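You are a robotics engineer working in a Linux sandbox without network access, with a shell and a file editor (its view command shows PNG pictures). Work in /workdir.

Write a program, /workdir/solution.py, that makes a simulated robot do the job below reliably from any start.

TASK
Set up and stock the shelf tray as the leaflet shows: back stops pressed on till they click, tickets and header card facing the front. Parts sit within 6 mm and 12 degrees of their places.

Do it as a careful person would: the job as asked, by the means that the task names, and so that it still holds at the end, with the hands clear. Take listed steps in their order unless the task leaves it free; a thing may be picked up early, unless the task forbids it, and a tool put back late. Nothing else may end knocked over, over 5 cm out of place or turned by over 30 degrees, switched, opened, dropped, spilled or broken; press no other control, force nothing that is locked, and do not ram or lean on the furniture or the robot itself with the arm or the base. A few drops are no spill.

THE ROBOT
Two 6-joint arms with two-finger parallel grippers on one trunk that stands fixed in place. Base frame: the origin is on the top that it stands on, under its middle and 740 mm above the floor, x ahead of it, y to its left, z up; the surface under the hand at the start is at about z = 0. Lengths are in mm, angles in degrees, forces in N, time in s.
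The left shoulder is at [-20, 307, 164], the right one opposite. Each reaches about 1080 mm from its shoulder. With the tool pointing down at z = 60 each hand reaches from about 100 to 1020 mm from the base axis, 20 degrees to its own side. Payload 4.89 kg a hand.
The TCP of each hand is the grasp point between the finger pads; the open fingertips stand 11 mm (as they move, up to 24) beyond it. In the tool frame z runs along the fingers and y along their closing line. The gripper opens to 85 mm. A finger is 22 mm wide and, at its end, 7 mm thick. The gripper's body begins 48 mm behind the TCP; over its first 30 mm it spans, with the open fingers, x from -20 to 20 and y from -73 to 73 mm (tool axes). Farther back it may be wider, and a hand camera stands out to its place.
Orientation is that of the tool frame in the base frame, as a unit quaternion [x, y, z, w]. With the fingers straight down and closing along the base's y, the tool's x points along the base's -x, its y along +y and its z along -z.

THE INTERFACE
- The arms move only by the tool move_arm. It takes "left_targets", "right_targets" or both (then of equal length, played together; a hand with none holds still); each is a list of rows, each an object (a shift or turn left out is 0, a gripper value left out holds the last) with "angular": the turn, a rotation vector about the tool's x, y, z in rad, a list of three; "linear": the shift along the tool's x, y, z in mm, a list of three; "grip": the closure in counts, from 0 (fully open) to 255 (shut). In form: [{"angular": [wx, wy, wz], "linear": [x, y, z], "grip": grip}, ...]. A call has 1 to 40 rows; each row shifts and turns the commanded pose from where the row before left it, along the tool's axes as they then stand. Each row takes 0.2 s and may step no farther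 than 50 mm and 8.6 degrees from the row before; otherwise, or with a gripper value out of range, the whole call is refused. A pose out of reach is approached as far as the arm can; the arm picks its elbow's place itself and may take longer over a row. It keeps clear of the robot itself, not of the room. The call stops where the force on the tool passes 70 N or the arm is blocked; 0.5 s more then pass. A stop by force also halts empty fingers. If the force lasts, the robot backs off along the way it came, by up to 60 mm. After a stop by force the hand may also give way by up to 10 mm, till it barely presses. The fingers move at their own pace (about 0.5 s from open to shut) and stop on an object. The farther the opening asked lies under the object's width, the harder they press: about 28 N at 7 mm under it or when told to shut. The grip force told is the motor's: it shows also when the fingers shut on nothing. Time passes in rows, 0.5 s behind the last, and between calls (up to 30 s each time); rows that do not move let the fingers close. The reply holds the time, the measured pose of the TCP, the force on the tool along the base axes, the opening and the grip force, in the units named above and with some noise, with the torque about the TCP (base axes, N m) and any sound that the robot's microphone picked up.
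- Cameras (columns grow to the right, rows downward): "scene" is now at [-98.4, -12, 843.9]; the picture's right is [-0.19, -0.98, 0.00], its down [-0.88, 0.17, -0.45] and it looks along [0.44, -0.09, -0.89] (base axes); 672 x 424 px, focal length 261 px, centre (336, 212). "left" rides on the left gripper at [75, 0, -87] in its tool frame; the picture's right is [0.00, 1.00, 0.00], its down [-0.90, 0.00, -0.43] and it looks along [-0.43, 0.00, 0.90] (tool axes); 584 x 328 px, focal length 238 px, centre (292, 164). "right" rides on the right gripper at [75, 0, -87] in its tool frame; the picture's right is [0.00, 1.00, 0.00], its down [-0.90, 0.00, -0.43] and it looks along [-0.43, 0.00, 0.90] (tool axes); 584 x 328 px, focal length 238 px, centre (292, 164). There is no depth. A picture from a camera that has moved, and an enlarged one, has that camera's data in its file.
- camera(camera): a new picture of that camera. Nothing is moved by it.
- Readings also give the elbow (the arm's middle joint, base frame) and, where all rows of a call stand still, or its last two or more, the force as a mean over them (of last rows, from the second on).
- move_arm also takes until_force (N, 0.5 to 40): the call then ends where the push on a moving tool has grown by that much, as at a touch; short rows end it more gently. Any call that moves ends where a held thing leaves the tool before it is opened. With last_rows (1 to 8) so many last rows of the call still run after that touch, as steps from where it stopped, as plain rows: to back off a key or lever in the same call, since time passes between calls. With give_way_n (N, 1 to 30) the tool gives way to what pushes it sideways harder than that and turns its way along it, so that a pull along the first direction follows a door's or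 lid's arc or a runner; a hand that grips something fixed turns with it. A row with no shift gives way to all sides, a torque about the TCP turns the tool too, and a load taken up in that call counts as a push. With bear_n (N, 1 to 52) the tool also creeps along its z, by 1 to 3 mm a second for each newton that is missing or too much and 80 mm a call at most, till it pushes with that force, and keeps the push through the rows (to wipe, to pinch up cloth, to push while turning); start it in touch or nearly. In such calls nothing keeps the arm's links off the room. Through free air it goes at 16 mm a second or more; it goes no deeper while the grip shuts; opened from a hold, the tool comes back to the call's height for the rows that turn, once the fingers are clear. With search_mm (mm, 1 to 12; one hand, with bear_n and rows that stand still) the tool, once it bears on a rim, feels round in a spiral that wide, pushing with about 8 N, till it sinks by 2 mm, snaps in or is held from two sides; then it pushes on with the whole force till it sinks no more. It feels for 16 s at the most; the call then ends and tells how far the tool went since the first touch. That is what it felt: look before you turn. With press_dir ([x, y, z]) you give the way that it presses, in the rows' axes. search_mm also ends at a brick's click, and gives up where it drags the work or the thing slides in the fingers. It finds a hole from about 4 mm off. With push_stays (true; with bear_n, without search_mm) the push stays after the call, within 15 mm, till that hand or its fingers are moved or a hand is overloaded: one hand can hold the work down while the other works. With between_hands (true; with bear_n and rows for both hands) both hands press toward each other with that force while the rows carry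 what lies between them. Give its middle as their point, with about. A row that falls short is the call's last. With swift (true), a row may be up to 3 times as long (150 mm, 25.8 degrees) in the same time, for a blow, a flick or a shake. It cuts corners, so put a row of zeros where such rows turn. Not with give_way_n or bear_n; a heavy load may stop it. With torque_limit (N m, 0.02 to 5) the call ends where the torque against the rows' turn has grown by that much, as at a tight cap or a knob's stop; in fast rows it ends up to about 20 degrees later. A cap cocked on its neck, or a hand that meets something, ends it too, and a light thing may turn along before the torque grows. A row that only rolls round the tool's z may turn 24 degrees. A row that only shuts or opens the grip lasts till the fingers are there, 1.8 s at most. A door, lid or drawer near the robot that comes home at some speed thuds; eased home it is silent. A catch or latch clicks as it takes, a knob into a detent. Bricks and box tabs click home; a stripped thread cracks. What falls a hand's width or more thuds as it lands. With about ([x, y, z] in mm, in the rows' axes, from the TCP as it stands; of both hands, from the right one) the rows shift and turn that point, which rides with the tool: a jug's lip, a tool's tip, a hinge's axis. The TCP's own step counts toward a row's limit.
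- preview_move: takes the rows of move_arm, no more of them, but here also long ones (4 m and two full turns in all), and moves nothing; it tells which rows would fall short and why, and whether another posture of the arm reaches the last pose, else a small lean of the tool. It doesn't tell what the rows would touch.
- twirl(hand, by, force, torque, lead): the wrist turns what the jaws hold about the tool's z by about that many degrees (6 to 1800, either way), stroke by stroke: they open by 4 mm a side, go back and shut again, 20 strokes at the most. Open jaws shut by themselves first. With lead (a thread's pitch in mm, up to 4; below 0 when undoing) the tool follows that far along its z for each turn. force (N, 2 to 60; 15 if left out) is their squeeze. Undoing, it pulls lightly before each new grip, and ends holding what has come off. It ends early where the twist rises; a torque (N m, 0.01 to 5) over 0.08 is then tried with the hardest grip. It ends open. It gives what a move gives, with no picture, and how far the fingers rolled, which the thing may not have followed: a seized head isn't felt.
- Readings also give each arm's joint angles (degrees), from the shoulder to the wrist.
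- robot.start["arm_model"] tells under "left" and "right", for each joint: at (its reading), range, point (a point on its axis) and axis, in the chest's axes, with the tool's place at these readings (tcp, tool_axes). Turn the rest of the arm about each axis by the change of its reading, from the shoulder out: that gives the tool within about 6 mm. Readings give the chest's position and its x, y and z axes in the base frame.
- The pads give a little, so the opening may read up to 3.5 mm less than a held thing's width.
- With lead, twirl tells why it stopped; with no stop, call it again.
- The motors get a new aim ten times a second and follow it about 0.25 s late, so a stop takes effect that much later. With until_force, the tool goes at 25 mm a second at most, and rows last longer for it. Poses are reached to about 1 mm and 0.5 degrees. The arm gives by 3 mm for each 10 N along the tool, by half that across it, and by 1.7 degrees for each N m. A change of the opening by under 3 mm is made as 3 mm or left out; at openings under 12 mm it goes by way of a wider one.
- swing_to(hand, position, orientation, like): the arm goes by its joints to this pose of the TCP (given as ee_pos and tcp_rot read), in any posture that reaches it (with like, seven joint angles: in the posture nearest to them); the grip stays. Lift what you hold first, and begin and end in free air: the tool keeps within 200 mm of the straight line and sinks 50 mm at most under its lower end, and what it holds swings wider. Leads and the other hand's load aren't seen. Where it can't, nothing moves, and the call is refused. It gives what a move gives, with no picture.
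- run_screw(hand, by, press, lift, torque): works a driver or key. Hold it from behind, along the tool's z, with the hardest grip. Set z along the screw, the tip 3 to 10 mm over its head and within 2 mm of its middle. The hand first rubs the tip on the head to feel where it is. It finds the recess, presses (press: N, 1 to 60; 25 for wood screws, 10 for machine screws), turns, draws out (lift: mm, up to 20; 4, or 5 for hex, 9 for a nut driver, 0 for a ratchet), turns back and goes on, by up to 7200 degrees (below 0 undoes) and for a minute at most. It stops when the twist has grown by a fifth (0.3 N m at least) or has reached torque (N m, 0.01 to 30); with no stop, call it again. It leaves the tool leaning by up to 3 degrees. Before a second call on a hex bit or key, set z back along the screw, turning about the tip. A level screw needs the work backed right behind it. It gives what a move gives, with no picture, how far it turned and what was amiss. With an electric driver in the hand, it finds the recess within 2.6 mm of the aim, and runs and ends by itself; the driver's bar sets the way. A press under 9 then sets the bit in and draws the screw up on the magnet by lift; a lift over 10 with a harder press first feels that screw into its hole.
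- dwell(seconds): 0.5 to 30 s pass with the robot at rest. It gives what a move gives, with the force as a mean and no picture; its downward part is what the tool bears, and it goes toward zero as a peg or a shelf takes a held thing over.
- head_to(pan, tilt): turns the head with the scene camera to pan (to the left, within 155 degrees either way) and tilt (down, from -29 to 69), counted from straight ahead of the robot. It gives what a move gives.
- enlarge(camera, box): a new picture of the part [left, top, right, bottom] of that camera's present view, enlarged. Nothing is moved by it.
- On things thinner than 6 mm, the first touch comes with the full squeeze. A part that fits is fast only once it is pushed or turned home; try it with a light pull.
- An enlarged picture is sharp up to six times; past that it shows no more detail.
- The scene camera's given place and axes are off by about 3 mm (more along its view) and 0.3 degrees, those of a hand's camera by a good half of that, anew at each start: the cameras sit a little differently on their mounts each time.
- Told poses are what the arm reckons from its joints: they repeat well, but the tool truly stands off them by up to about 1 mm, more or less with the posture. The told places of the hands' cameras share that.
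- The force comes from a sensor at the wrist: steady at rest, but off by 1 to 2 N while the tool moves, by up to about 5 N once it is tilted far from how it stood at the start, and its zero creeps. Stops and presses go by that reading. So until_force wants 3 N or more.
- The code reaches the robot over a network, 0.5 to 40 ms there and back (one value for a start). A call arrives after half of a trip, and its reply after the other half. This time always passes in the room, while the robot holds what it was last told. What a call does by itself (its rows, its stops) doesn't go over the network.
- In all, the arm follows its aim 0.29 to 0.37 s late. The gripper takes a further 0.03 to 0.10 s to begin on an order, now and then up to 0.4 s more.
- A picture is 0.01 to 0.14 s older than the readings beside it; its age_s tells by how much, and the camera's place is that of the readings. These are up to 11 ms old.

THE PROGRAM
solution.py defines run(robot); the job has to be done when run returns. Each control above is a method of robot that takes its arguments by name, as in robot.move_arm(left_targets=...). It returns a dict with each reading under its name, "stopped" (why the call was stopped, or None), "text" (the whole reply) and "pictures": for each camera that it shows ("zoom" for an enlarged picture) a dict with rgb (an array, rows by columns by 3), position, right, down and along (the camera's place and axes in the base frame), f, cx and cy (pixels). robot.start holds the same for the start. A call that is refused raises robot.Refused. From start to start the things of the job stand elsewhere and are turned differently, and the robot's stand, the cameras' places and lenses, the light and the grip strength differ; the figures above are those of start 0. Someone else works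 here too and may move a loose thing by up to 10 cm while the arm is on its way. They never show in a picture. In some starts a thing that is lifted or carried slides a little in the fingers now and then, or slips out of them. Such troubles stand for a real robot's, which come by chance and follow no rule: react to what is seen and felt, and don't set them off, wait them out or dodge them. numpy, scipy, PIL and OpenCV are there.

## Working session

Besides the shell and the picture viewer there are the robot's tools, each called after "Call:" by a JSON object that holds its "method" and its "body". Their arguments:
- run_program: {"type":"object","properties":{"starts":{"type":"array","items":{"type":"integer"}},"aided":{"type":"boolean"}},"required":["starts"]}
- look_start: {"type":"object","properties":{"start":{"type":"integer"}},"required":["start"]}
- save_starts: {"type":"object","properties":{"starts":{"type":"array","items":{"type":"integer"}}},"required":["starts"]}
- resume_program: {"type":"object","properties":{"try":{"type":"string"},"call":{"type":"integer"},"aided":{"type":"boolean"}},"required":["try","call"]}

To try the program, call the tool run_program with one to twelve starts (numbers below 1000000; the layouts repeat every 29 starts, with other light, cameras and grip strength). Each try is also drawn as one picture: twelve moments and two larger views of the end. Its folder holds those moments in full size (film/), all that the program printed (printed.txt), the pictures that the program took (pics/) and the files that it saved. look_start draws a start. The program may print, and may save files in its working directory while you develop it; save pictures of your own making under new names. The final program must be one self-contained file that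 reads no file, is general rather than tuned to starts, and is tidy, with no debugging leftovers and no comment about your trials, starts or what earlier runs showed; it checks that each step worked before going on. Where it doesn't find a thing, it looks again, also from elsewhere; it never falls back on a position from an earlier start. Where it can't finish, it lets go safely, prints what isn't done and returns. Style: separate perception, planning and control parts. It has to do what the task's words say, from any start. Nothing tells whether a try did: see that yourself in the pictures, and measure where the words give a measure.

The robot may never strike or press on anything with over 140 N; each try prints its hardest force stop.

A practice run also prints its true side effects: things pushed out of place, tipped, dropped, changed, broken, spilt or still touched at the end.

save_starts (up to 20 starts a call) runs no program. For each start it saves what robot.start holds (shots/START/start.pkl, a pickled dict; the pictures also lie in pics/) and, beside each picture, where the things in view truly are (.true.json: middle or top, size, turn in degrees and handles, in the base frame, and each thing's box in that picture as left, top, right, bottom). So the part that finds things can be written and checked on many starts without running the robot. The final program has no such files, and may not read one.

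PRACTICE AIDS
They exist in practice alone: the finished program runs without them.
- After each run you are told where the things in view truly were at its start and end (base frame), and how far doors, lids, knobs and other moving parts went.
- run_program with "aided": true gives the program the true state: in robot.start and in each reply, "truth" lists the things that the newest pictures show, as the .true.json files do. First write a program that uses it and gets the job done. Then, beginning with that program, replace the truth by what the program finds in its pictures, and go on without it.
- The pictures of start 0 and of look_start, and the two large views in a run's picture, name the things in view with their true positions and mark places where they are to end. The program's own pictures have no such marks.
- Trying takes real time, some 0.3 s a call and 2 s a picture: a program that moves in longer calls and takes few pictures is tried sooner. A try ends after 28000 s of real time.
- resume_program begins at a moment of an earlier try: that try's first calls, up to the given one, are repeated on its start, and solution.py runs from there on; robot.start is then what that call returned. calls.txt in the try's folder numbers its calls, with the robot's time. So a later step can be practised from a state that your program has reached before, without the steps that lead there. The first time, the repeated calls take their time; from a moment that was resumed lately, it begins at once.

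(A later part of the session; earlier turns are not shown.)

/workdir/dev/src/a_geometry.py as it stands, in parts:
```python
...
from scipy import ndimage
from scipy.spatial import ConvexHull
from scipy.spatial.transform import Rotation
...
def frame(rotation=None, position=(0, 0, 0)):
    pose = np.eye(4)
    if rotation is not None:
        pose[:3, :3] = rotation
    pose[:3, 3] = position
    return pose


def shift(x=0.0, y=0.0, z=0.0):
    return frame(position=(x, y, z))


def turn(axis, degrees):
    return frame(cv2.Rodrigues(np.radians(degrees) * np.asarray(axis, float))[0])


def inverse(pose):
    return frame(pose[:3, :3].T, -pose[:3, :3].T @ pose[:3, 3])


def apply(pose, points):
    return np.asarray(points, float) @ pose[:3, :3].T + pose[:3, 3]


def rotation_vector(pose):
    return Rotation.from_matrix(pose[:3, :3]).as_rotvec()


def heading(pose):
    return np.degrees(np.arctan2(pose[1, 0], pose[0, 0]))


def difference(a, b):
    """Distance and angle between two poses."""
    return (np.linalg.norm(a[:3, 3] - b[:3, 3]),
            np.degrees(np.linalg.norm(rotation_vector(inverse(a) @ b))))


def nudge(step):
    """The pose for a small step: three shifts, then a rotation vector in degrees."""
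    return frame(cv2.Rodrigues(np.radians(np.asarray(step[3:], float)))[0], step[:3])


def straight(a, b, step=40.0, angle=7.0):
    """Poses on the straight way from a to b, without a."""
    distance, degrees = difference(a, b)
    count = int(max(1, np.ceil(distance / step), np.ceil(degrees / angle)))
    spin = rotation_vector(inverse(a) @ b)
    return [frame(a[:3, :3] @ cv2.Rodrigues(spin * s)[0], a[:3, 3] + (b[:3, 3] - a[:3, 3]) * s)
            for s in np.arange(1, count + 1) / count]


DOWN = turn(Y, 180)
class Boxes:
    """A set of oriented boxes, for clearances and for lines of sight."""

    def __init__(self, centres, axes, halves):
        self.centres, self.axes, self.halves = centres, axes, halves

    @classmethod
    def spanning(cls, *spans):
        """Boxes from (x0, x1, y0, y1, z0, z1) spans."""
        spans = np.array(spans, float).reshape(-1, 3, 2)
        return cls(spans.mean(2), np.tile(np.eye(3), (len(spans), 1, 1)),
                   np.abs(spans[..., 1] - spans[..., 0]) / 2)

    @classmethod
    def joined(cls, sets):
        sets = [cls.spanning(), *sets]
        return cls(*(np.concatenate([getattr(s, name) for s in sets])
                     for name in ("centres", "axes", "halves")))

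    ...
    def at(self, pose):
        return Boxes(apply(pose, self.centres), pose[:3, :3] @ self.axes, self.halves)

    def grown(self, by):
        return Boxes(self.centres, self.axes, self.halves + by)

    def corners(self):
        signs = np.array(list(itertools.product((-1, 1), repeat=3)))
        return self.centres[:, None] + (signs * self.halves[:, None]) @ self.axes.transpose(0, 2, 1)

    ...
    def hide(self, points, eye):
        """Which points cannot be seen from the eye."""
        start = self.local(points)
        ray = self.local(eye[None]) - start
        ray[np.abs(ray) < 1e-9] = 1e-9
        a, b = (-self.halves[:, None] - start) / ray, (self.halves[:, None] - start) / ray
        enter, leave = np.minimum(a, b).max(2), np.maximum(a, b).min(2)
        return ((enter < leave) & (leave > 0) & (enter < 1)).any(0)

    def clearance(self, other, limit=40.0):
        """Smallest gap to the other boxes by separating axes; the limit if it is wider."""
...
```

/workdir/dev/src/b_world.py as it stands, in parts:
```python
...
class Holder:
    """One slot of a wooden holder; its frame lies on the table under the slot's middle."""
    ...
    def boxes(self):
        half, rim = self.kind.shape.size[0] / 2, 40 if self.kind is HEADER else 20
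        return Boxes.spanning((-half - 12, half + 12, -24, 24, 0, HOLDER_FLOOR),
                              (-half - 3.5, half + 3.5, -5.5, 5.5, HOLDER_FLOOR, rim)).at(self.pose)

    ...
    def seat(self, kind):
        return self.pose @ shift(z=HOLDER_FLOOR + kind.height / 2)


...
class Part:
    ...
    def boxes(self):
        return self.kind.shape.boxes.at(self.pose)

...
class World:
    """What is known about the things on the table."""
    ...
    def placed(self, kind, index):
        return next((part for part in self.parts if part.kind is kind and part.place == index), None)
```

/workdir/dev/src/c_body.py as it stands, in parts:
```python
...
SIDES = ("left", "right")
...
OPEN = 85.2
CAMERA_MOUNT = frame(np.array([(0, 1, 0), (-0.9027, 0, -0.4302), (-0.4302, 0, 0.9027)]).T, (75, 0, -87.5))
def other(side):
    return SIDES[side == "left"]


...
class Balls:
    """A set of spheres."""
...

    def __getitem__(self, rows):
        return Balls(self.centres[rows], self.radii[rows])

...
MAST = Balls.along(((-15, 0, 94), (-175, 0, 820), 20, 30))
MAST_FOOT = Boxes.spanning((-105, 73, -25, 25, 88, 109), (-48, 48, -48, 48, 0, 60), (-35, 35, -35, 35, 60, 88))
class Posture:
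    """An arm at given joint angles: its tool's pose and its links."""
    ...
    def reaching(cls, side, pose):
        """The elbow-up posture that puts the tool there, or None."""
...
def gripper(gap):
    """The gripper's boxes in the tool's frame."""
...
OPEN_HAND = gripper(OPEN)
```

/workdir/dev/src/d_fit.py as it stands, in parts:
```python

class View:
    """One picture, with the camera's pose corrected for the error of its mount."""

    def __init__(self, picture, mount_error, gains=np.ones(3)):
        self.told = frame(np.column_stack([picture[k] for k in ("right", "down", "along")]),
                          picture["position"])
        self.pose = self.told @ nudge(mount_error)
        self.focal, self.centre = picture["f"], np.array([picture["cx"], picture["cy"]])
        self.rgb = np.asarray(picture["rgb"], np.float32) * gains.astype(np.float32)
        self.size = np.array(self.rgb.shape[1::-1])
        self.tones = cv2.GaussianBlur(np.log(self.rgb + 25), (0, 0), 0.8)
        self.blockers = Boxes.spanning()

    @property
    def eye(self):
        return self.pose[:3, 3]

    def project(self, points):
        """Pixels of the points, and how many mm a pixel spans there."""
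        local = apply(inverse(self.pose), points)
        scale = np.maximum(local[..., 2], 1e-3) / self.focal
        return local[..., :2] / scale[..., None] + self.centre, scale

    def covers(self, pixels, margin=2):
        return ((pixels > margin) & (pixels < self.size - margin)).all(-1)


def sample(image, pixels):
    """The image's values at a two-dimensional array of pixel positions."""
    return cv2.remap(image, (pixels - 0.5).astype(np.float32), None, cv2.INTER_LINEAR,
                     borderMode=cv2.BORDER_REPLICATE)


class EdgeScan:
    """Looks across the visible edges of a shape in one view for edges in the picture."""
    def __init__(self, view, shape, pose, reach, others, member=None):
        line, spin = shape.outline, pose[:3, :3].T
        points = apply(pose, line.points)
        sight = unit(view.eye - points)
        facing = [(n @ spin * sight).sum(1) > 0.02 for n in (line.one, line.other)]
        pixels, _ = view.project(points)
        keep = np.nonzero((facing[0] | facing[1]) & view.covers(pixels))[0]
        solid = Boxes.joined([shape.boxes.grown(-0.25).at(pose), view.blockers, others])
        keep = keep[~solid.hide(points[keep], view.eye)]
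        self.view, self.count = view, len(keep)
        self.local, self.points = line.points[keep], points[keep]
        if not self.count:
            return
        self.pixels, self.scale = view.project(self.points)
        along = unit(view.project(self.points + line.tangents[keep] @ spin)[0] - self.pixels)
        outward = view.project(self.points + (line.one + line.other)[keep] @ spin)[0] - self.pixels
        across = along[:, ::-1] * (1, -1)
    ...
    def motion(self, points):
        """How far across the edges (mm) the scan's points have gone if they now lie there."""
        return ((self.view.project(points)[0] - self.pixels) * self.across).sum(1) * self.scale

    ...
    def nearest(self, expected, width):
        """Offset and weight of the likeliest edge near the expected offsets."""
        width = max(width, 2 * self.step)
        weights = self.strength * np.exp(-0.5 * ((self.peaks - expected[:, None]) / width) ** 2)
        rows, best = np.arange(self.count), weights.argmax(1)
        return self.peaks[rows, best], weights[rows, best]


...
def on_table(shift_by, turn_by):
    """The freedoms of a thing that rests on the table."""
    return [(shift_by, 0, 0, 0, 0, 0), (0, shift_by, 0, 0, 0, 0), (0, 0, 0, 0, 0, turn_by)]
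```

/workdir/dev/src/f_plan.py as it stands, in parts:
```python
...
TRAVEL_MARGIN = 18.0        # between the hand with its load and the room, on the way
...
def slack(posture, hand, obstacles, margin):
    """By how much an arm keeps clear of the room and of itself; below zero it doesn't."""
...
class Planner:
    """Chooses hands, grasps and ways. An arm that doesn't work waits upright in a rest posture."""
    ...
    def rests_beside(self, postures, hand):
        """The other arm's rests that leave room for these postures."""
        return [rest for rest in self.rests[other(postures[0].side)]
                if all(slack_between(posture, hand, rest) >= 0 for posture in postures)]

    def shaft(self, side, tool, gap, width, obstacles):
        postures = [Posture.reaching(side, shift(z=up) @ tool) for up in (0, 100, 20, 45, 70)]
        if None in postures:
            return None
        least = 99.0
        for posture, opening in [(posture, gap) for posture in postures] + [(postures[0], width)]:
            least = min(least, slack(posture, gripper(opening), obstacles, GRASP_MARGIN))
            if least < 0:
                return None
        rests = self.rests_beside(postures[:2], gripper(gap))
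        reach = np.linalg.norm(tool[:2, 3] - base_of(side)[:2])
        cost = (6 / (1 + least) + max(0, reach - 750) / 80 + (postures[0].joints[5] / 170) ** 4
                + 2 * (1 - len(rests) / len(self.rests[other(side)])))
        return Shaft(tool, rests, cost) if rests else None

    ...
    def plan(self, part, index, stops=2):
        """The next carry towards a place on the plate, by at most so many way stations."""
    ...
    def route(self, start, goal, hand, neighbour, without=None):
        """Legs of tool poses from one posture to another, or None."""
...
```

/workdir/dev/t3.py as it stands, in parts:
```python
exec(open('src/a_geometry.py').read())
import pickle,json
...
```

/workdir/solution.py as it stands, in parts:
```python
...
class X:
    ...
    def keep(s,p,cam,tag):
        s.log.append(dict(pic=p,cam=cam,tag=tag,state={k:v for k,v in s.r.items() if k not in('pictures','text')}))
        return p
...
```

```bash
cd /workdir/dev; python3 - <<'E'
s=open('src/a_geometry.py').read()
s=s.replace("return ((enter < leave) & (leave > 0) & (enter < 1)).any(0)","return ((enter < leave) & (leave > 0) & (leave < 1)).any(0)")
s=s.replace('''def straight(a, b, step=40.0, angle=7.0):
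    """Poses on the straight way from a to b, without a."""
    distance, degrees = difference(a, b)
    count = int(max(1, np.ceil(distance / step), np.ceil(degrees / angle)))
    spin = rotation_vector(inverse(a) @ b)
    return [frame(a[:3, :3] @ cv2.Rodrigues(spin * s)[0], a[:3, 3] + (b[:3, 3] - a[:3, 3]) * s)
            for s in np.arange(1, count + 1) / count]
''','''def between(a, b, share):
    """The pose that lies this share of the way from a to b."""
    spin = cv2.Rodrigues(rotation_vector(inverse(a) @ b) * share)[0]
    return frame(a[:3, :3] @ spin, a[:3, 3] + (b[:3, 3] - a[:3, 3]) * share)
''')
open('src/a_geometry.py','w').write(s)
s=open('src/d_fit.py').read()
s=s.replace("        self.blockers = Boxes.spanning()\n","        self.blockers, self.arms = Boxes.spanning(), MAST\n")
s=s.replace("keep = keep[~solid.hide(points[keep], view.eye)]","keep = keep[~(solid.hide(points[keep], view.eye) | view.arms.hide(points[keep], view.eye))]")
open('src/d_fit.py','w').write(s)
s=open('src/c_body.py').read()
s=s.replace('''    def __getitem__(self, rows):''','''    @classmethod
    def joined(cls, sets):
        return cls(np.concatenate([s.centres for s in sets]), np.concatenate([s.radii for s in sets]))

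    def __getitem__(self, rows):''')
open('src/c_body.py','w').write(s)
E
cat >> src/d_fit.py <<'E'


def calibrate(views, plate, others):
    """The error of a hand camera's mount and the plate's pose, from views with the hand turned."""
    values = np.zeros(9)
    spreads = np.array([5, 5, 2, 1.8, 1.8, 1.8, 0.15, 0.15, 0.15])

    def plate_at(values):
        return plate @ shift(*values[:2]) @ turn(Z, values[2])

    for reach in (7.0, 2.0, 1.2):
        marks = []
        for view in views:
            view.pose = view.told @ nudge(values[3:])
            fit = fit_outline([view], PLATE, plate_at(values), on_table(reach, reach / 5), 1.3 * reach, others)
            if fit.support > 0.3:
                scan = EdgeScan(view, PLATE, fit.pose, 2.0, others)
                offsets, weights = scan.nearest(np.zeros(scan.count), 0.5)
                marks.append((scan, offsets, np.sqrt(weights / 12) / np.maximum(scan.scale, 0.4)))
        if len(marks) < 3:
            return None

        def misses(values):
            for scan, _, _ in marks:
                scan.view.pose = scan.view.told @ nudge(values[3:])
            return np.concatenate([(scan.motion(apply(plate_at(values), scan.local)) - offsets) * weights
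                                   for scan, offsets, weights in marks] + [0.3 * values / spreads])

        values = least_squares(misses, values, loss="soft_l1", f_scale=0.2, x_scale=spreads, max_nfev=20).x
    return values[3:], plate_at(values)
E
sed -i 's/^from scipy.spatial import ConvexHull/from scipy.optimize import least_squares\nfrom scipy.spatial import ConvexHull/' src/a_geometry.py
cat > src/g_control.py <<'E'


# =====================================================================================
# CONTROL
# =====================================================================================

class Setback(Exception):
    """A step didn't work; the job looks again and goes on from what it finds."""


def paced(poses, step, angle=7.0):
    """Row by row along a way, starting and ending softly."""
    lengths = [max(d / step, a / angle, 1e-6) for d, a in map(difference, poses, poses[1:])]
    marks = np.concatenate([[0], np.cumsum(lengths)])
    for count in itertools.count(1):
        speeds = np.minimum(1, np.minimum(np.arange(count) + 1, count - np.arange(count)) / 3)
        if speeds.sum() >= marks[-1]:
            break
    spots = np.interp(np.cumsum(speeds) / speeds.sum() * marks[-1], marks, np.arange(len(poses)))
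    starts = np.minimum(spots.astype(int), len(poses) - 2)
    return [between(poses[i], poses[i + 1], spot - i) for i, spot in zip(starts, spots)]


class Arm:
    """One arm and its gripper."""

    def __init__(self, robot, side, readings):
        self.robot, self.side, self.readings = robot, side, readings

    def reading(self, name):
        return self.readings[f"{self.side}_{name}"]

    @property
    def tool(self):
        return frame(Rotation.from_quat(self.reading("tcp_rot")).as_matrix(), self.reading("ee_pos"))

    @property
    def posture(self):
        return Posture(self.side, np.delete(self.reading("joint angles"), 2))

    @property
    def gap(self):
        return self.reading("finger_gap")

    @property
    def hand(self):
        return gripper(round(self.gap))

    def send(self, rows, **options):
        """Plays rows; tells why they were stopped, if they were."""
        for first in range(0, len(rows), 40):
            self.readings.update(self.robot.move_arm(**{f"{self.side}_targets": rows[first:first + 40]}, **options))
            if self.readings["stopped"]:
                return self.readings["stopped"]
        return None

    def rows(self, poses):
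        steps = [inverse(a) @ b for a, b in zip([self.tool] + poses, poses)]
        return [{"linear": step[:3, 3].tolist(), "angular": rotation_vector(step).tolist()} for step in steps]

    def follow(self, legs, step=40.0):
        """Goes along the legs of a route, through free air."""
        poses = []
        for leg in legs:
            poses += paced([poses[-1] if poses else self.tool] + leg[1:], step)
        stopped = self.send(self.rows(poses) + [{}]) if poses else None
        if stopped or (poses and difference(self.tool, poses[-1])[0] > 12):
            raise Setback(f"the {self.side} arm didn't get through: {stopped}")

    def go(self, tool, step=25.0):
        self.follow([[self.tool, tool]], step)

    def trim(self, tool, tolerance=0.25):
        """Takes out what is left between the tool and a pose."""
        for _ in range(4):
            distance, degrees = difference(self.tool, tool)
            if distance < tolerance and degrees < 0.7 * tolerance:
                break
            self.send(self.rows(paced([self.tool, tool], 10.0)) + [{}])

    def feel(self, tool, force, step):
        """Goes straight towards a pose; tells whether it met something on the way."""
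        start = self.tool
        count = int(np.ceil(difference(start, tool)[0] / step)) + 1
        stopped = self.send(self.rows([between(start, tool, (i + 1) / count) for i in range(count)]),
                            until_force=force)
        return stopped is not None

    def set_gap(self, gap):
        self.send([{"grip": int(np.clip(round(3 * (OPEN - gap)), 0, 255))}])


class Cameras:
    """Takes pictures, and knows for each what the robot itself hides."""

    def __init__(self, robot, arms):
        self.robot, self.arms = robot, arms
        self.whole = dict(robot.start["pictures"])
        self.errors = {name: np.zeros(6) for name in self.whole}

    def view_of(self, name, picture):
        view = View(picture, self.errors[name])
        view.blockers = Boxes.joined([MAST_FOOT] + [arm.hand.at(arm.tool) for arm in self.arms.values()])
        view.arms = Balls.joined([MAST] + [arm.posture.links for arm in self.arms.values()])
        return view

    def take(self, name, around=None):
        """A picture, enlarged round the given points if these lie close together."""
        whole = self.whole[name]
        size = np.array(whole["rgb"].shape[1::-1])
        if around is not None:
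            pose = self.arms[name].tool @ CAMERA_MOUNT if name in SIDES else camera_pose(whole)
            local = apply(inverse(pose), around)
            pixels = np.clip(local[:, :2] / np.maximum(local[:, 2:], 1) * whole["f"] + size / 2, 0, size)
            span = size * np.clip((np.ptp(pixels, axis=0) / size).max(), 0.2, 1)
            if span[0] < 0.85 * size[0]:
                corner = np.clip((pixels.min(0) + pixels.max(0) - span) / 2, 0, size - span)
                box = [int(value) for value in (*corner, *(corner + span))]
                return self.view_of(name, self.robot.enlarge(camera=name, box=box)["pictures"]["zoom"])
        self.whole[name] = self.robot.camera(camera=name)["pictures"][name]
        return self.view_of(name, self.whole[name])
E
python3 - <<'E'
s=open('src/d_fit.py').read()
s=s.replace('''class View:''','''def camera_pose(picture):
    return frame(np.column_stack([picture[k] for k in ("right", "down", "along")]), picture["position"])


class View:''').replace('''frame(np.column_stack([picture[k] for k in ("right", "down", "along")]),
                          picture["position"])''','camera_pose(picture)')
open('src/d_fit.py','w').write(s)
E
cat > src/h_job.py <<'E'


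# =====================================================================================
# THE JOB
# =====================================================================================

class Job:
    def __init__(self, robot):
        self.robot, self.readings = robot, dict(robot.start)
        self.arms = {side: Arm(robot, side, self.readings) for side in SIDES}
        self.cameras = Cameras(robot, self.arms)
        self.world = World()
        self.planner = None
        self.held = None        # (side, part, its pose in the tool's frame)
        self.plate_seen = {}

    def load(self, side):
        """The hand's boxes with what it holds, and that part."""
        hand = self.arms[side].hand
        if self.held and self.held[0] == side:
            return Boxes.joined([hand, self.held[1].kind.shape.boxes.at(self.held[2])]), self.held[1]
        return hand, None

    def travel(self, side, tool, rests=None):
        arm, idle = self.arms[side], self.arms[other(side)]
        goal, (hand, part) = Posture.reaching(side, tool), self.load(side)
        rests = self.planner.rests_beside([goal], hand) if rests is None else rests
        for rest in sorted(rests, key=lambda rest: abs(rest.joints[0] - idle.posture.joints[0])):
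            there = np.abs(rest.joints - idle.posture.joints).max() < 3
            aside = [] if there else self.planner.route(idle.posture, rest, idle.hand, arm.posture, part)
            legs = None if aside is None else self.planner.route(arm.posture, goal, hand, rest, part)
            if legs is not None:
                idle.follow(aside)
                arm.follow(legs)
                return
        raise Setback(f"no way for the {side} arm")

    def calibrate(self, side):
        arm, views = self.arms[side], []
        arm.set_gap(OPEN)
        centre = self.world.plate[:3, 3]
        for offset in sorted(itertools.product(range(-120, 121, 40), repeat=2), key=np.linalg.norm):
            tools = [shift(*(centre + (*offset, height))) @ turn(Z, degrees) @ DOWN
                     for height, degrees in ((230, 0), (130, 90), (230, 180), (130, 270))]
            for extra in (0, 30, 60):
                postures = [self.planner.free(side, tool @ turn(Z, extra), OPEN_HAND) for tool in tools]
                if None not in postures:
                    break
            else:
                continue
            for posture in sorted(postures, key=lambda posture: posture.joints[5]):
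                self.travel(side, posture.tool)
                views.append(self.cameras.take(side))
            break
        others = Boxes.joined([part.boxes for part in self.world.parts])
        self.cameras.errors[side], self.world.plate = calibrate(views, self.world.plate, others)
        self.plate_seen[side] = self.world.plate

    def measure(self, part, views, reach):
        half = part.kind.shape.size.max() / 2
        return fit_outline(views, part.kind.shape, part.pose, on_table(reach, min(12, np.degrees(reach / half))),
                           1.6 * reach, self.world.obstacles(part))

    def pick(self, carry):
        arm, part, grasp = self.arms[carry.side], carry.part, carry.grasp
        self.travel(carry.side, shift(z=90) @ carry.pick.tool, carry.pick.rests)
        view = self.cameras.take(carry.side, part.boxes.grown(15).corners().reshape(-1, 3))
        fit = self.measure(part, [view], 6)
        if fit.support < 0.4:
            raise Setback(f"the {part.name} isn't where it was")
        part.pose = fit.pose
        tool = part.pose @ grasp.tool
        arm.set_gap(grasp.opening)
        arm.go(shift(z=35) @ tool)
        arm.trim(shift(z=35) @ tool)
        if arm.feel(tool, 6, 4):
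            raise Setback("touched")
        arm.trim(tool)
        self.cameras.take(carry.side)
        arm.set_gap(grasp.width - 12)
        if not -3.8 < arm.gap - grasp.width < 2:
            raise Setback("nothing in the fingers")
        self.held = (carry.side, part, inverse(arm.tool) @ part.pose)
        self.cameras.take(carry.side)
        part.holder = None
        arm.go(shift(z=40) @ arm.tool, 8)
        self.cameras.take(carry.side)

    def put(self, carry):
        arm, part, spot = self.arms[carry.side], carry.part, carry.spot
        hand, _ = self.load(carry.side)
        obstacles = self.planner.obstacles(part)
        up = next(up for up in range(20, 200, 5) if hand.at(shift(z=up) @ carry.put.tool).clearance(obstacles) > 18.5)
        self.travel(carry.side, shift(z=up) @ carry.put.tool, carry.put.rests)
        view = self.cameras.take(carry.side)
        goal = spot.pose
        if spot.place is not None:
            part.pose = arm.tool @ self.held[2]
            others = Boxes.joined([part.boxes for part in self.world.parts])
            fit = fit_outline([view], PLATE, self.plate_seen[carry.side], on_table(2, 0.5), 3, others)
            goal = (fit.pose if fit.support > 0.4 else self.plate_seen[carry.side]) @ inverse(self.world.plate) @ goal
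        tool = goal @ inverse(self.held[2])
        rim = part.kind.rim if spot.place is not None else 12 if spot.holder else 0
        arm.trim(shift(z=up) @ tool, 0.6)
        arm.feel(shift(z=rim + 5) @ tool, 6, 4)
        arm.trim(shift(z=rim + 5) @ tool)
        arm.feel(shift(z=-3) @ tool, 5, 1.5)
        if part.kind is STOP and spot.place is not None:
            arm.feel(shift(z=-14) @ tool, 36, 1.0)
        self.cameras.take(carry.side)
        arm.set_gap(carry.grasp.release)
        self.held = None
        part.pose, part.place, part.holder = goal, spot.place, spot.holder
        arm.go(shift(z=70) @ arm.tool, 15)
        self.cameras.take(carry.side)

    def fill(self, kind, index):
        for _ in range(6):
            parts = [part for part in self.world.parts if part.kind is kind and part.place is None
                     and (kind not in (CARTON, TICKET) or part.colour == COLOURS[index])]
            carries = [carry for carry in (self.planner.plan(part, index) for part in parts) if carry]
            if not carries:
                return
            carry = min(carries, key=lambda carry: carry.cost)
            try:
                self.pick(carry)
                self.put(carry)
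            except Setback as setback:
                self.recover(carry, setback)
            if self.world.placed(kind, index):
                return

    def run(self):
        self.survey()
        for side in SIDES:
            self.calibrate(side)
        for kind in STEPS:
            for index in range(len(kind.places)):
                self.fill(kind, index)


def run(robot):
    Job(robot).run()
E
python3 - <<'E'
s=open('src/f_plan.py').read()
s=s.replace('''    def shaft(self, side''','''    def free(self, side, tool, hand):
        """The posture for a pose in the open, or None."""
        posture = Posture.reaching(side, tool)
        clear = slack(posture, hand, self.obstacles(), TRAVEL_MARGIN) >= 0 and self.rests_beside([posture], hand)
        return posture if clear else None

    def shaft(self, side''')
open('src/f_plan.py','w').write(s)
E
cat > hook_log.py <<'E'


# ---------------------------------------------------------------- dev logging
import pickle, sys, traceback
LOG = []
class Spy:
    def __init__(s, robot):
        s._r, s.start, s.Refused, s.n, s.truth, s.state = robot, robot.start, robot.Refused, 0, robot.start.get('truth'), dict(robot.start)
    def __getattr__(s, name):
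        def call(**kw):
            r = getattr(s._r, name)(**kw); s.n += 1
            f = sys._getframe(1); tag = []
            while f and len(tag) < 7:
                if f.f_code.co_name not in ('send', 'run', 'call', '<module>', '<listcomp>', '<lambda>', 'w'): tag.append(f.f_code.co_name)
                if f.f_code.co_name == 'run': break
                f = f.f_back
            tag = '<'.join(tag)
            if 'truth' in r: s.truth = r['truth']
            if 'left_ee_pos' in r: s.state = {k: v for k, v in r.items() if k not in ('pictures', 'truth')}
            e = dict(n=s.n, name=name, tag=tag, state=s.state, truth=r.get('truth'), kw={k: v for k, v in kw.items() if not k.endswith('targets')}, side=next((k[:-8] for k in kw if k.endswith('targets')), kw.get('camera')))
            if r.get('pictures'): e['pic'] = list(r['pictures'].values())[0]
            LOG.append(e)
            if name == 'move_arm':
                h = e['side']; extra = [l for l in r['text'].split('\n') if not l.startswith(('t:', 'left_', 'right_', 'chest', 'head'))]
                print(f"#{s.n} t{r['t']:.0f} {h[0]} {tag} {r[h+'_ee_pos']} F{r[h+'_force']} g{r[h+'_finger_gap']}", r['stopped'] or '', ' | '.join(extra)[:200])
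            return r
        return call
_fit = fit_outline
def fit_outline(views, shape, pose, *a, **k):
    f = _fit(views, shape, pose, *a, **k); c = sys._getframe(1).f_code.co_name
    if c in ('measure', 'put', 'measure_plate', 'measure_load'):
        print('  fit', c, 'at', f.pose[:3, 3].round(1), round(heading(f.pose), 2), 'moved', (inverse(pose) @ f.pose)[:3, 3].round(2), np.degrees(rotation_vector(inverse(pose) @ f.pose)).round(2), 'sup %.2f' % f.support, f.count, f.doubt.round(2))
    return f
def run(robot):
    job = Job(Spy(robot))
    try: job.run()
    except Exception: traceback.print_exc(file=sys.stdout)
    finally: pickle.dump(dict(log=LOG, errors=job.cameras.errors, start=robot.start), open('log.pkl', 'wb'))
E
cat > hook_truth.py <<'E'


NAMES={'back stop':(STOP,'orange'),'lane divider':(DIVIDER,'white'),'front fence':(FENCE,'grey'),'mini liner carton':(CARTON,'purple'),'cotton swab carton':(CARTON,'green'),'fabric plaster carton':(CARTON,'red'),'header card':(HEADER,'teal'),**{c+' price ticket':(TICKET,c) for c in COLOURS}}
def true_pose(t): return shift(*t['centre'])@turn(Z,t['yaw'])@turn(X,t['tilt'])
def absorb(job,seen):
    w=job.world
    for t in job.robot.truth:
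        key=(t['name'],tuple(np.round(np.array(t['centre'])/8)))
        if any(n==t['name'] and np.linalg.norm(np.array(c)-t['centre'])<8 for n,c in seen): continue
        seen.append((t['name'],t['centre'])); T=true_pose(t)
        if t['name']=='shelf tray plate': w.plate=T@shift(z=-18)
        elif t['name']=='shelf tray leaflet': w.fixtures.append(Boxes.spanning((-210,210,-3,3,-164,164)).at(T@turn(X,-36)))
        elif t['name'] in NAMES:
            k,c=NAMES[t['name']];p=Part(k,c,T);w.parts.append(p)
            if k not in (STOP,CARTON):
                p.holder=Holder(k,shift(*T[:2,3])@turn(Z,t['yaw']));w.holders.append(p.holder);p.pose=p.holder.seat(k)
def survey(job):
    v=View(job.robot.start['pictures']['scene'],np.zeros(6))
    xs,ys=np.meshgrid(np.arange(-300,1100,5.),np.arange(-1100,1100,5.))
    px,_=v.project(np.stack([xs,ys,0*xs],-1));t=sample(v.tones,px);c=np.stack([t[...,0]-t[...,1],t[...,2]-t[...,1]],-1)
    core=(xs>100)&(xs<500)&(abs(ys)<400)&v.covers(px)&(c[...,0]>.08)&(c[...,1]<-.08)
    m=(np.abs(c-np.median(c[core],0)).max(-1)<.06)&v.covers(px)
    m=ndimage.binary_opening(m,iterations=2)&(xs>-40)&(xs<700)
    job.world.fixtures.append(Boxes.spanning((-1000,1000,ys[m].max()+40,2000,0,2000),(860,2000,-2000,2000,0,2000)))
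    seen=[];absorb(job,seen);job.planner=Planner(job.world)
    for side in SIDES:
        a=job.arms[side];a.follow(job.planner.route(a.posture,job.planner.rests[side][0],a.hand,job.arms[other(side)].posture))
    job.cameras.take('scene');absorb(job,seen)
    for x in (150,550):
        for y in (-450,0,450):
            job.cameras.take('scene',np.array([(x+a,y+b,0.) for a in (-220,220) for b in (-250,250)]));absorb(job,seen)
    for side,s in (('left',1),('right',-1)):
        for x,y,d in ((330,520,0),(330,200,0),(300,100,180)):
            p=next(filter(None,(job.planner.free(side,shift(x,s*(y-k),400)@turn(Z,d+e)@DOWN@turn(Y,15),OPEN_HAND) for k in (0,100,200) for e in (0,30,-30))),None)
            if p: job.travel(side,p.tool);job.cameras.take(side);absorb(job,seen)
    print('parts',len(job.world.parts))
def recover(job,carry,setback):
    print('SETBACK',setback); arm=job.arms[carry.side]; part=carry.part
    job.cameras.take(carry.side); job.cameras.take('scene')
    if job.held and abs(arm.gap-carry.grasp.width)<3.8 and arm.gap>1.5: raise RuntimeError('still held')
    job.held=None; arm.set_gap(carry.grasp.opening); arm.go(shift(z=60)@arm.tool); job.cameras.take(carry.side)
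    ts=[t for t in job.robot.truth if NAMES.get(t['name'],(0,0))==(part.kind,part.colour) and all(np.linalg.norm(p.pose[:3,3]-t['centre'])>10 for p in job.world.parts if p is not part)]
    print('truth',ts)
    part.pose=true_pose(ts[0])
    if part.kind not in (STOP,CARTON) and not part.upright: job.world.parts.remove(part)
Job.survey,Job.recover=survey,recover
_pick=Job.pick
def w(job,c):
    print('== CARRY',c.part.name,c.side,'cost %.1f'%c.cost,'from',c.part.pose[:3,3].round(),'to',c.spot.pose[:3,3].round(1),round(heading(c.spot.pose)),c.spot.place); _pick(job,c)
Job.pick=w
E
cat > build.sh <<'E'
#!/bin/bash
cd /workdir/dev; cat src/*.py "$@" > ../solution.py; python3 -m py_compile ../solution.py && wc -l ../solution.py
E
chmod +x build.sh; ./build.sh hook_log.py hook_truth.py
```

```text
1263 ../solution.py
```

Call:
{"method": "run_program", "body": {"starts": [22], "aided": true}}

```text
start 22: the program ran to its end; ended at 901 s after 637 calls; force stops 0; side effects: none; picture: runs/012_start22/film.png
truly, at the start (base frame, mm): shelf tray plate middle [328.0, 0.0, 18.0], turned -90.0 degrees; lane divider middle [219.0, 194.0, 36.0], turned 8.0 degrees; lane divider middle [215.0, 228.0, 36.0], turned 8.0 degrees; lane divider middle [210.0, 262.0, 36.0], turned 8.0 degrees; lane divider middle [205.0, 295.0, 36.0], turned 8.0 degrees; front fence middle [472.0, -1.0, 26.0], turned -93.0 degrees; header card middle [452.0, -274.0, 73.0], turned -91.0 degrees; mini liner carton middle [323.0, -209.0, 44.0], turned 52.0 degrees; cotton swab carton middle [306.0, -459.0, 44.0], turned -46.0 degrees; green price ticket middle [188.0, -135.0, 24.0], turned -92.0 degrees; fabric plaster carton middle [556.0, -229.0, 44.0], turned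 152.0 degrees; red price ticket middle [186.0, -210.0, 24.0], turned -92.0 degrees; back stop middle [332.0, 303.0, 36.0], turned -63.0 degrees; back stop middle [388.0, 415.0, 8.0], turned 28.0 degrees; back stop middle [555.0, 369.0, 8.0], turned -117.0 degrees; shelf tray leaflet middle [627.0, 79.0, 133.0], turned -88.0 degrees
truly, at the end (base frame, mm): shelf tray plate middle [328.0, 0.0, 18.0], turned -90.0 degrees; lane divider middle [336.0, -37.0, 40.0], turned 0.0 degrees; lane divider middle [339.0, -111.0, 46.0], turned 0.0 degrees; lane divider middle [336.0, 111.0, 40.0], turned 0.0 degrees; lane divider middle [340.0, 37.0, 46.0], turned 0.0 degrees; front fence middle [266.0, 1.0, 30.0], turned -90.0 degrees; header card middle [411.0, 0.0, 77.0], turned -90.0 degrees; mini liner carton middle [294.0, 73.0, 56.0], turned 90.0 degrees; purple price ticket middle [243.0, 74.0, 28.0], turned -90.0 degrees; cotton swab carton middle [296.0, 1.0, 56.0], turned -90.0 degrees; green price ticket middle [242.0, 1.0, 28.0], turned -90.0 degrees; fabric plaster carton middle [296.0, -73.0, 56.0], turned 91.0 degrees; red price ticket middle [242.0, -74.0, 28.0], turned -90.0 degrees; back stop middle [328.0, 74.0, 48.0], turned -91.0 degrees; back stop middle [328.0, -74.0, 48.0], turned -90.0 degrees; back stop middle [328.0, 0.0, 48.0], turned -90.0 degrees
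210.0]
#617 t879 l trim<pick<fill [452.2, -274.3, 134.8] F[0.0, 0.7, 0.1] g16.8  left joints allow a turn about the tool's z of: [130.0, -210.0]
#618 t880 l trim<pick<fill [452.2, -274.0, 133.6] F[0.0, 0.3, 0.2] g16.8  left joints allow a turn about the tool's z of: [130.0, -210.0]
#619 t881 l trim<pick<fill [453.4, -273.0, 134.7] F[-0.3, 0.6, -0.2] g16.8  left joints allow a turn about the tool's z of: [130.0, -210.0]
#621 t882 l set_gap<pick<fill [453.3, -273.0, 134.7] F[-0.6, 0.5, 0.0] g4.0  left joints allow a turn about the tool's z of: [130.0, -210.0]
#623 t885 l follow<go<pick<fill [453.4, -273.4, 173.9] F[0.0, 0.9, -1.0] g4.0  left joints allow a turn about the tool's z of: [130.0, -210.0]
#625 t888 l follow<travel<put<fill [411.9, 0.9, 199.3] F[-0.2, 0.2, -0.6] g4.0  left joints allow a turn about the tool's z of: [120.0, -220.0]
  fit put at [ 3.284e+02 -2.000e-01  0.000e+00] -90.19 moved [0.32 0.39 0.  ] [ 0.    0.   -0.16] sup 0.73 344 [0.33 0.21 0.21]
#627 t889 l trim<put<fill [413.0, 0.4, 198.9] F[-0.7, 0.5, -0.5] g4.0  left joints allow a turn about the tool's z of: [120.0, -230.0]
#628 t892 l feel<put<fill [413.0, -0.0, 167.1] F[-0.2, 0.9, -0.3] g4.0  left joints allow a turn about the tool's z of: [120.0, -230.0]
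#629 t893 l trim<put<fill [413.0, 1.1, 168.1] F[-0.2, 0.3, -0.3] g4.0  left joints allow a turn about the tool's z of: [120.0, -230.0]
#630 t894 l trim<put<fill [412.9, -0.0, 167.9] F[0.0, 0.8, -0.5] g4.0  left joints allow a turn about the tool's z of: [120.0, -230.0]
#631 t895 l trim<put<fill [413.2, 0.9, 167.7] F[-0.2, 0.3, -0.8] g4.0  left joints allow a turn about the tool's z of: [120.0, -230.0]
#632 t896 l trim<put<fill [413.1, 0.2, 167.1] F[-0.4, 0.5, -0.6] g4.0  left joints allow a turn about the tool's z of: [120.0, -230.0]
#633 t898 l feel<put<fill [412.6, 0.5, 160.0] F[-0.6, 1.0, 0.4] g4.0 stopped in row 8 (left hand): the force on the tool changed by as much as was asked; the commanded pose now lies on the row's line, as far along as the tool got left joints allow a turn about the tool's z of: [120.0, -230.0] | stopped in row 8 (left hand): the force on the tool changed by as much as was asked; the commanded pose now lies on the row's line, as
#635 t899 l set_gap<put<fill [413.5, 0.4, 160.0] F[-0.2, 0.6, 0.3] g14.0  left joints allow a turn about the tool's z of: [120.0, -230.0]
#636 t901 l follow<go<put<fill [412.7, 0.2, 230.1] F[-0.4, 0.8, -0.8] g14.0  left joints allow a turn about the tool's z of: [120.0, -230.0]
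```

```bash
cd /workdir; cat > dev/p.sh <<'E'
#!/bin/bash
sed -E "s/(left|right) joints allow a turn about the tool's z of: \[[^]]*\]//g; s/stopped in row ([0-9]+) \((left|right) hand\): the force on the tool changed by as much.*/TOUCH \1/; s/<fill//; s/ \| *$//" $1/printed.txt
E
chmod +x dev/p.sh; dev/p.sh runs/012_start22 | awk '/== CARRY/{n++} n==1 || n==6 || n==7' | cut -c1-190
```

```text
== CARRY orange back stop left cost 0.6 from [332. 303.  36.] to [328.3  74.6  47.9] -90 0
#43 t96 r follow<travel<pick [246.0, -156.1, 686.2] F[-1.3, -0.3, -0.6] g85.2  
#44 t100 l follow<travel<pick [332.0, 304.8, 158.6] F[0.2, 0.1, 0.7] g85.2  
  fit measure at [332.6 302.9  36. ] -63.92 moved [0.41 0.52 0.  ] [ 0.    0.   -0.92] sup 0.77 170 [0.13 0.21 0.31]
#46 t102 l set_gap<pick [332.0, 304.8, 158.6] F[0.4, 0.0, 0.6] g20.5  
#47 t104 l follow<go<pick [333.1, 302.5, 103.2] F[0.3, 0.2, 0.3] g20.5  
#48 t105 l trim<pick [333.2, 302.6, 103.3] F[-0.1, 0.2, 0.3] g20.5  
#49 t106 l trim<pick [332.1, 302.7, 102.0] F[0.3, 0.2, 0.4] g20.5  
#50 t107 l trim<pick [333.0, 303.8, 103.1] F[0.0, 0.0, 0.2] g20.5  
#51 t108 l trim<pick [333.0, 302.6, 102.9] F[-0.5, 0.5, 0.0] g20.5  
#52 t110 l feel<pick [332.5, 302.4, 68.2] F[-0.5, 0.3, 0.6] g20.5  
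#53 t111 l trim<pick [332.5, 302.4, 68.2] F[-0.2, 0.4, 0.3] g20.5  
#54 t112 l trim<pick [332.6, 303.5, 66.9] F[-0.3, 0.1, 0.2] g20.5  
#55 t114 l trim<pick [332.4, 302.4, 68.0] F[-0.2, 0.1, 0.1] g20.5  
#56 t114 l trim<pick [332.3, 303.4, 68.1] F[-0.1, 0.2, 0.3] g20.5  
#58 t116 l set_gap<pick [332.5, 303.4, 68.1] F[0.1, 0.4, 0.3] g8.0  
#60 t118 l follow<go<pick [333.0, 303.4, 108.4] F[-0.3, 0.1, -0.6] g8.0  
#62 t121 l follow<travel<put [328.9, 74.3, 115.1] F[-0.1, 0.7, 0.1] g8.0  
  fit put at [327.8  -0.    0. ] -89.96 moved [ 0.15 -0.23  0.  ] [0.   0.   0.07] sup 0.68 814 [0.17 0.12 0.11]
#64 t122 l trim<put [328.8, 74.5, 114.7] F[-0.1, 0.6, 0.4] g8.0  
#65 t124 l feel<put [328.3, 74.3, 93.1] F[0.0, 0.3, 0.6] g8.0  
#66 t125 l trim<put [328.5, 75.5, 93.0] F[-0.1, -0.4, 0.2] g8.0  
#67 t126 l trim<put [328.4, 74.6, 93.2] F[-0.1, 0.3, 0.7] g8.0  
#68 t127 l trim<put [328.5, 74.7, 93.1] F[0.0, 0.1, 0.3] g8.0  
#69 t128 l trim<put [328.3, 74.6, 93.0] F[0.3, -0.1, 0.1] g8.0  
#70 t131 l feel<put [328.5, 74.0, 81.3] F[-0.3, 0.4, 1.0] g8.0 TOUCH 11
#71 t135 l feel<put [328.5, 73.7, 77.7] F[-7.9, 5.3, 33.1] g8.0   | heard: snap
#73 t137 l set_gap<put [328.2, 73.8, 77.7] F[-0.2, 0.1, 0.7] g14.0  
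#74 t139 l follow<go<put [329.3, 74.3, 135.9] F[-0.5, 0.1, -0.3] g14.0  
== CARRY white divider left cost 2.0 from [210. 262.  36.] to [336.1 111.6  39.5] 0 0
#213 t332 l follow<travel<pick [232.8, 265.5, 154.6] F[0.5, 0.2, 0.4] g20.8  
  fit measure at [210.5 257.6  35.5] 7.86 moved [-0.16 -4.44  0.  ] [ 0.    0.   -0.14] sup 0.78 100 [0.84 0.18 0.22]
#215 t333 l set_gap<pick [232.8, 265.5, 154.6] F[0.1, 0.4, 0.0] g16.8  
#216 t335 l follow<go<pick [232.9, 260.3, 100.5] F[-0.3, 0.8, -0.1] g16.8  
#217 t336 l trim<pick [231.6, 260.1, 100.3] F[-0.4, 0.8, -0.2] g16.8  
#218 t337 l trim<pick [232.9, 261.2, 99.3] F[-0.4, 0.7, 0.2] g16.8  
#219 t338 l trim<pick [231.8, 260.2, 100.1] F[-0.2, 0.8, 0.2] g16.8  
#220 t339 l trim<pick [232.0, 261.2, 100.2] F[-0.6, 0.3, -0.4] g16.8  
#221 t342 l feel<pick [232.5, 260.3, 66.0] F[-0.7, 0.5, 0.3] g16.8  
#222 t343 l trim<pick [232.7, 260.5, 64.7] F[-0.5, 0.9, 0.4] g16.8  
#223 t344 l trim<pick [231.5, 260.3, 64.7] F[-0.3, 0.9, 0.4] g16.8  
#224 t345 l trim<pick [232.6, 260.2, 65.6] F[-0.4, 0.7, 0.0] g16.8  
#225 t346 l trim<pick [232.8, 261.3, 64.4] F[-1.0, 0.4, -0.1] g16.8  
#227 t347 l set_gap<pick [232.7, 261.3, 64.5] F[-0.5, 0.3, -0.3] g4.0  
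#229 t349 l follow<go<pick [232.2, 261.1, 104.7] F[-0.5, 0.6, -0.9] g4.0  
#231 t353 l follow<travel<put [357.9, 111.4, 153.8] F[-0.5, 0.8, 0.0] g4.0  
  fit put at [3.279e+02 3.000e-01 0.000e+00] -90.08 moved [-0.16 -0.14  0.  ] [ 0.    0.   -0.05] sup 0.73 1046 [0.1  0.12 0.08]
#233 t354 l trim<put [359.0, 112.4, 153.6] F[-0.3, 0.8, 0.0] g4.0  
#234 t355 l trim<put [359.7, 111.5, 153.7] F[-1.1, 0.7, -0.4] g4.0  
#235 t356 l trim<put [359.0, 112.3, 153.5] F[-0.6, 0.5, -0.5] g4.0  
#236 t360 l feel<put [359.2, 112.2, 84.9] F[-0.4, 0.4, -0.2] g4.0  
#237 t361 l trim<put [359.3, 112.4, 86.0] F[-0.6, 0.6, -0.1] g4.0  
#238 t362 l trim<put [359.3, 111.3, 86.0] F[-0.7, 0.8, -0.2] g4.0  
#239 t363 l trim<put [359.2, 112.3, 84.6] F[-0.7, 0.2, -0.1] g4.0  
#240 t364 l trim<put [359.4, 112.4, 85.6] F[-0.5, 0.3, -0.5] g4.0  
#241 t368 l feel<put [358.6, 111.3, 68.6] F[0.4, 0.7, 0.7] g4.0 TOUCH 15
#243 t370 l set_gap<put [358.6, 111.3, 68.6] F[-0.2, 0.6, 0.2] g14.0  
#244 t372 l follow<go<put [359.0, 111.4, 138.7] F[-0.4, 0.9, -0.7] g14.0  
== CARRY white divider right cost 1.7 from [205. 295.  36.] to [336.4  37.5  39.5] 0 1
#246 t378 l follow<travel<pick [247.6, 153.8, 686.7] F[-0.2, 0.0, -0.5] g14.0  
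#247 t384 r follow<travel<pick [228.3, 298.4, 155.5] F[-0.3, -0.5, 0.8] g85.2  
  fit measure at [200.4 296.7  35.5] 8.2 moved [-4.31  2.35  0.  ] [0.  0.  0.2] sup 0.68 100 [0.45 0.16 0.24]
#249 t385 r set_gap<pick [228.3, 298.4, 155.5] F[-0.3, -0.5, 0.8] g17.2  
#250 t387 r follow<go<pick [222.0, 299.7, 99.8] F[-0.9, -0.2, 0.6] g17.2  
#251 t388 r trim<pick [222.0, 299.5, 99.8] F[-0.9, -0.3, 0.8] g17.2  
#252 t389 r trim<pick [222.1, 299.8, 100.9] F[0.0, 0.1, 0.6] g17.2  
#253 t390 r trim<pick [222.2, 300.5, 99.7] F[-0.5, -0.6, 0.9] g17.2  
#254 t391 r trim<pick [222.1, 299.6, 99.8] F[-0.4, -0.7, 0.4] g17.2  
#255 t394 r feel<pick [222.3, 300.0, 64.7] F[-0.6, 0.0, 0.8] g17.2  
#256 t395 r trim<pick [222.0, 299.8, 65.9] F[-0.8, -0.3, 0.1] g17.2  
#257 t396 r trim<pick [222.0, 299.9, 64.7] F[-0.7, -0.7, 0.9] g17.2  
#258 t397 r trim<pick [223.0, 299.7, 64.8] F[-0.6, -0.3, 0.4] g17.2  
#259 t398 r trim<pick [222.0, 299.6, 65.6] F[-0.7, -0.2, 0.4] g17.2  
#261 t399 r set_gap<pick [222.0, 299.7, 65.5] F[-0.5, 0.4, 0.1] g4.0  
#263 t401 r follow<go<pick [222.0, 299.8, 105.5] F[-1.1, -0.4, -0.3] g4.0  
#265 t405 r follow<travel<put [358.0, 37.0, 162.4] F[-1.1, -0.2, 0.2] g4.0  
  fit put at [3.282e+02 3.000e-01 0.000e+00] -89.76 moved [0.17 0.11 0.  ] [ 0.  0. -0.] sup 0.80 1033 [0.1  0.12 0.07]
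#267 t406 r trim<put [357.8, 37.0, 164.3] F[-1.0, -0.3, 0.0] g4.0  
#268 t407 r trim<put [358.0, 37.1, 165.1] F[-0.8, -0.7, 0.1] g4.0  
#269 t408 r trim<put [358.9, 37.9, 164.0] F[-1.1, -0.7, 0.2] g4.0  
#270 t409 r trim<put [358.0, 37.0, 164.8] F[-1.1, -1.3, -0.9] g4.0  
#271 t414 r feel<put [358.4, 37.1, 87.4] F[-1.4, -1.3, 0.1] g4.0  
#272 t415 r trim<put [358.4, 37.2, 86.3] F[-1.2, -0.9, 0.3] g4.0  
#273 t416 r trim<put [358.3, 37.2, 86.3] F[-1.0, -0.7, 0.1] g4.0  
#274 t417 r trim<put [358.5, 37.0, 87.1] F[-1.1, -0.7, -0.2] g4.0  
#275 t418 r trim<put [358.5, 37.0, 86.1] F[-0.5, -0.4, -0.1] g4.0  
#276 t420 r feel<put [358.0, 37.5, 81.6] F[-0.6, 0.2, 0.7] g4.0 TOUCH 6
#278 t421 r set_gap<put [358.2, 37.4, 81.5] F[-0.5, -0.3, -0.1] g14.0  
#279 t423 r follow<go<put [357.6, 37.6, 151.5] F[-0.7, -0.4, 0.7] g14.0  
```

View /workdir/runs/012_start22/film.png

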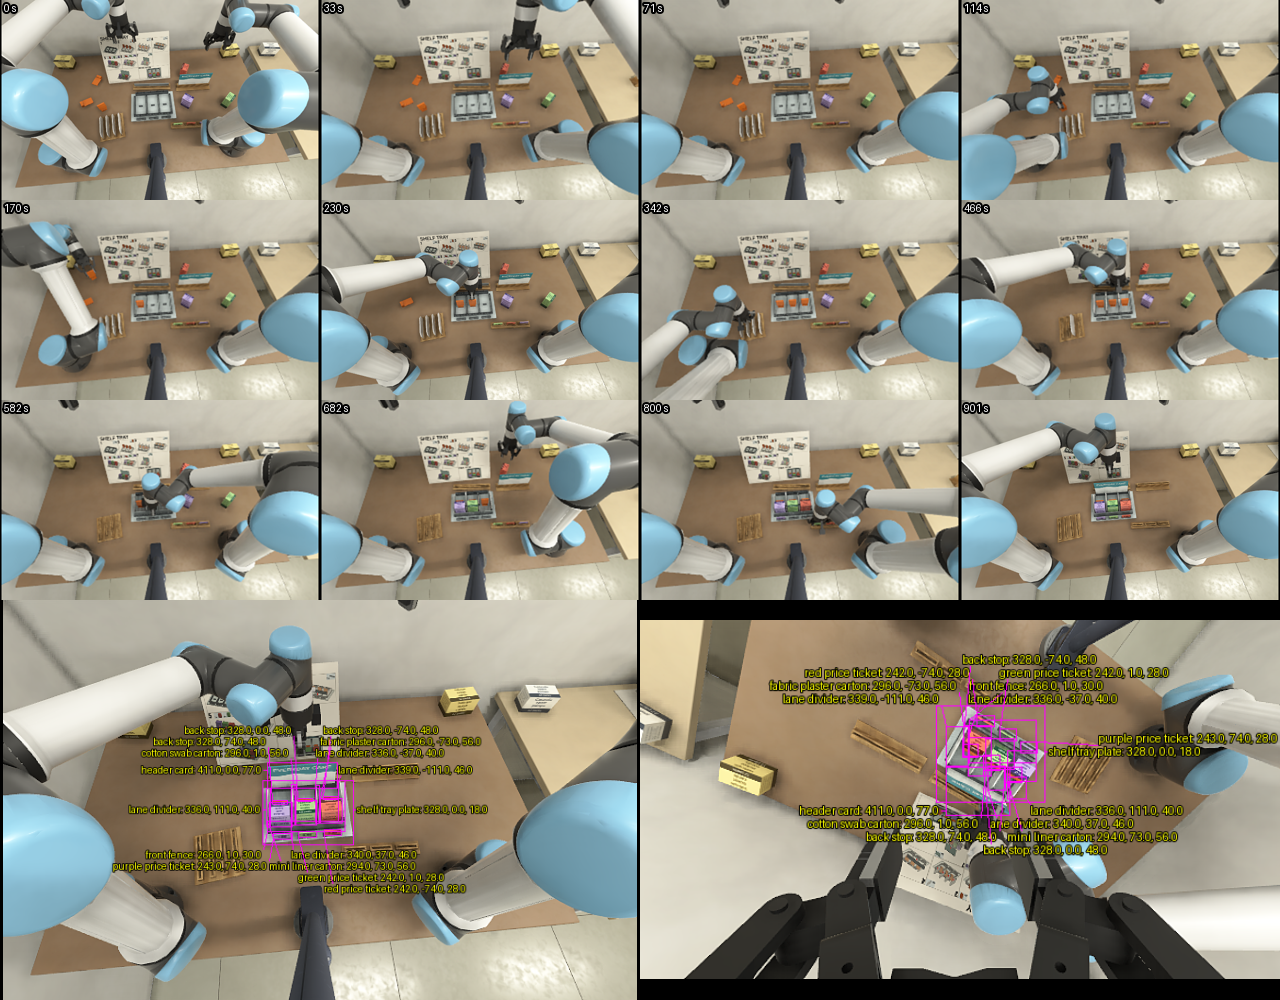

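```bash
cd /workdir/dev; cat > e7.py <<'E'


def run(robot):
    R=dict(robot.start); a=Arm(robot,'left',R); aim=a.tool; aim[:3,:3]=DOWN[:3,:3]; rng=np.random.default_rng(1)
    def go(T,rest=0,step=40,tag='',raw=False,**kw):
        nonlocal aim
        poses=[T] if raw else paced([aim,T],step)
        steps=[inverse(p)@q for p,q in zip([aim]+poses,poses)]
        t0=R['t']
        a.send([{"linear": s[:3, 3].tolist(), "angular": rotation_vector(s).tolist()} for s in steps]+[{}]*rest,**kw); aim=T
        print(tag,'rest',rest,'dt %.1f'%(R['t']-t0),T[:3,3].round(1),(a.tool[:3,3]-T[:3,3]).round(2),np.degrees(rotation_vector(a.tool@inverse(T))).round(2),a.posture.joints)
    for k in range(8):
        T=shift(rng.uniform(250,450),rng.uniform(-50,300),rng.uniform(200,280))@turn(Z,rng.uniform(-90,90))@DOWN
        go(T,k%3,45,'far'); go(T,0,tag=' still',raw=True)
        go(shift(z=-30)@T,0,15,' down');go(shift(z=-45)@T,0,3,' slow',until_force=5)
    T=shift(330,100,200)@DOWN; go(T,2)
    for ax in (0,1):
        for s in (1,-1):
            for k in range(7): go(frame(position=np.eye(3)[ax]*0.3*s)@aim,tag='small',raw=True)
E
./build.sh e7.py
```

```text
1194 ../solution.py
```

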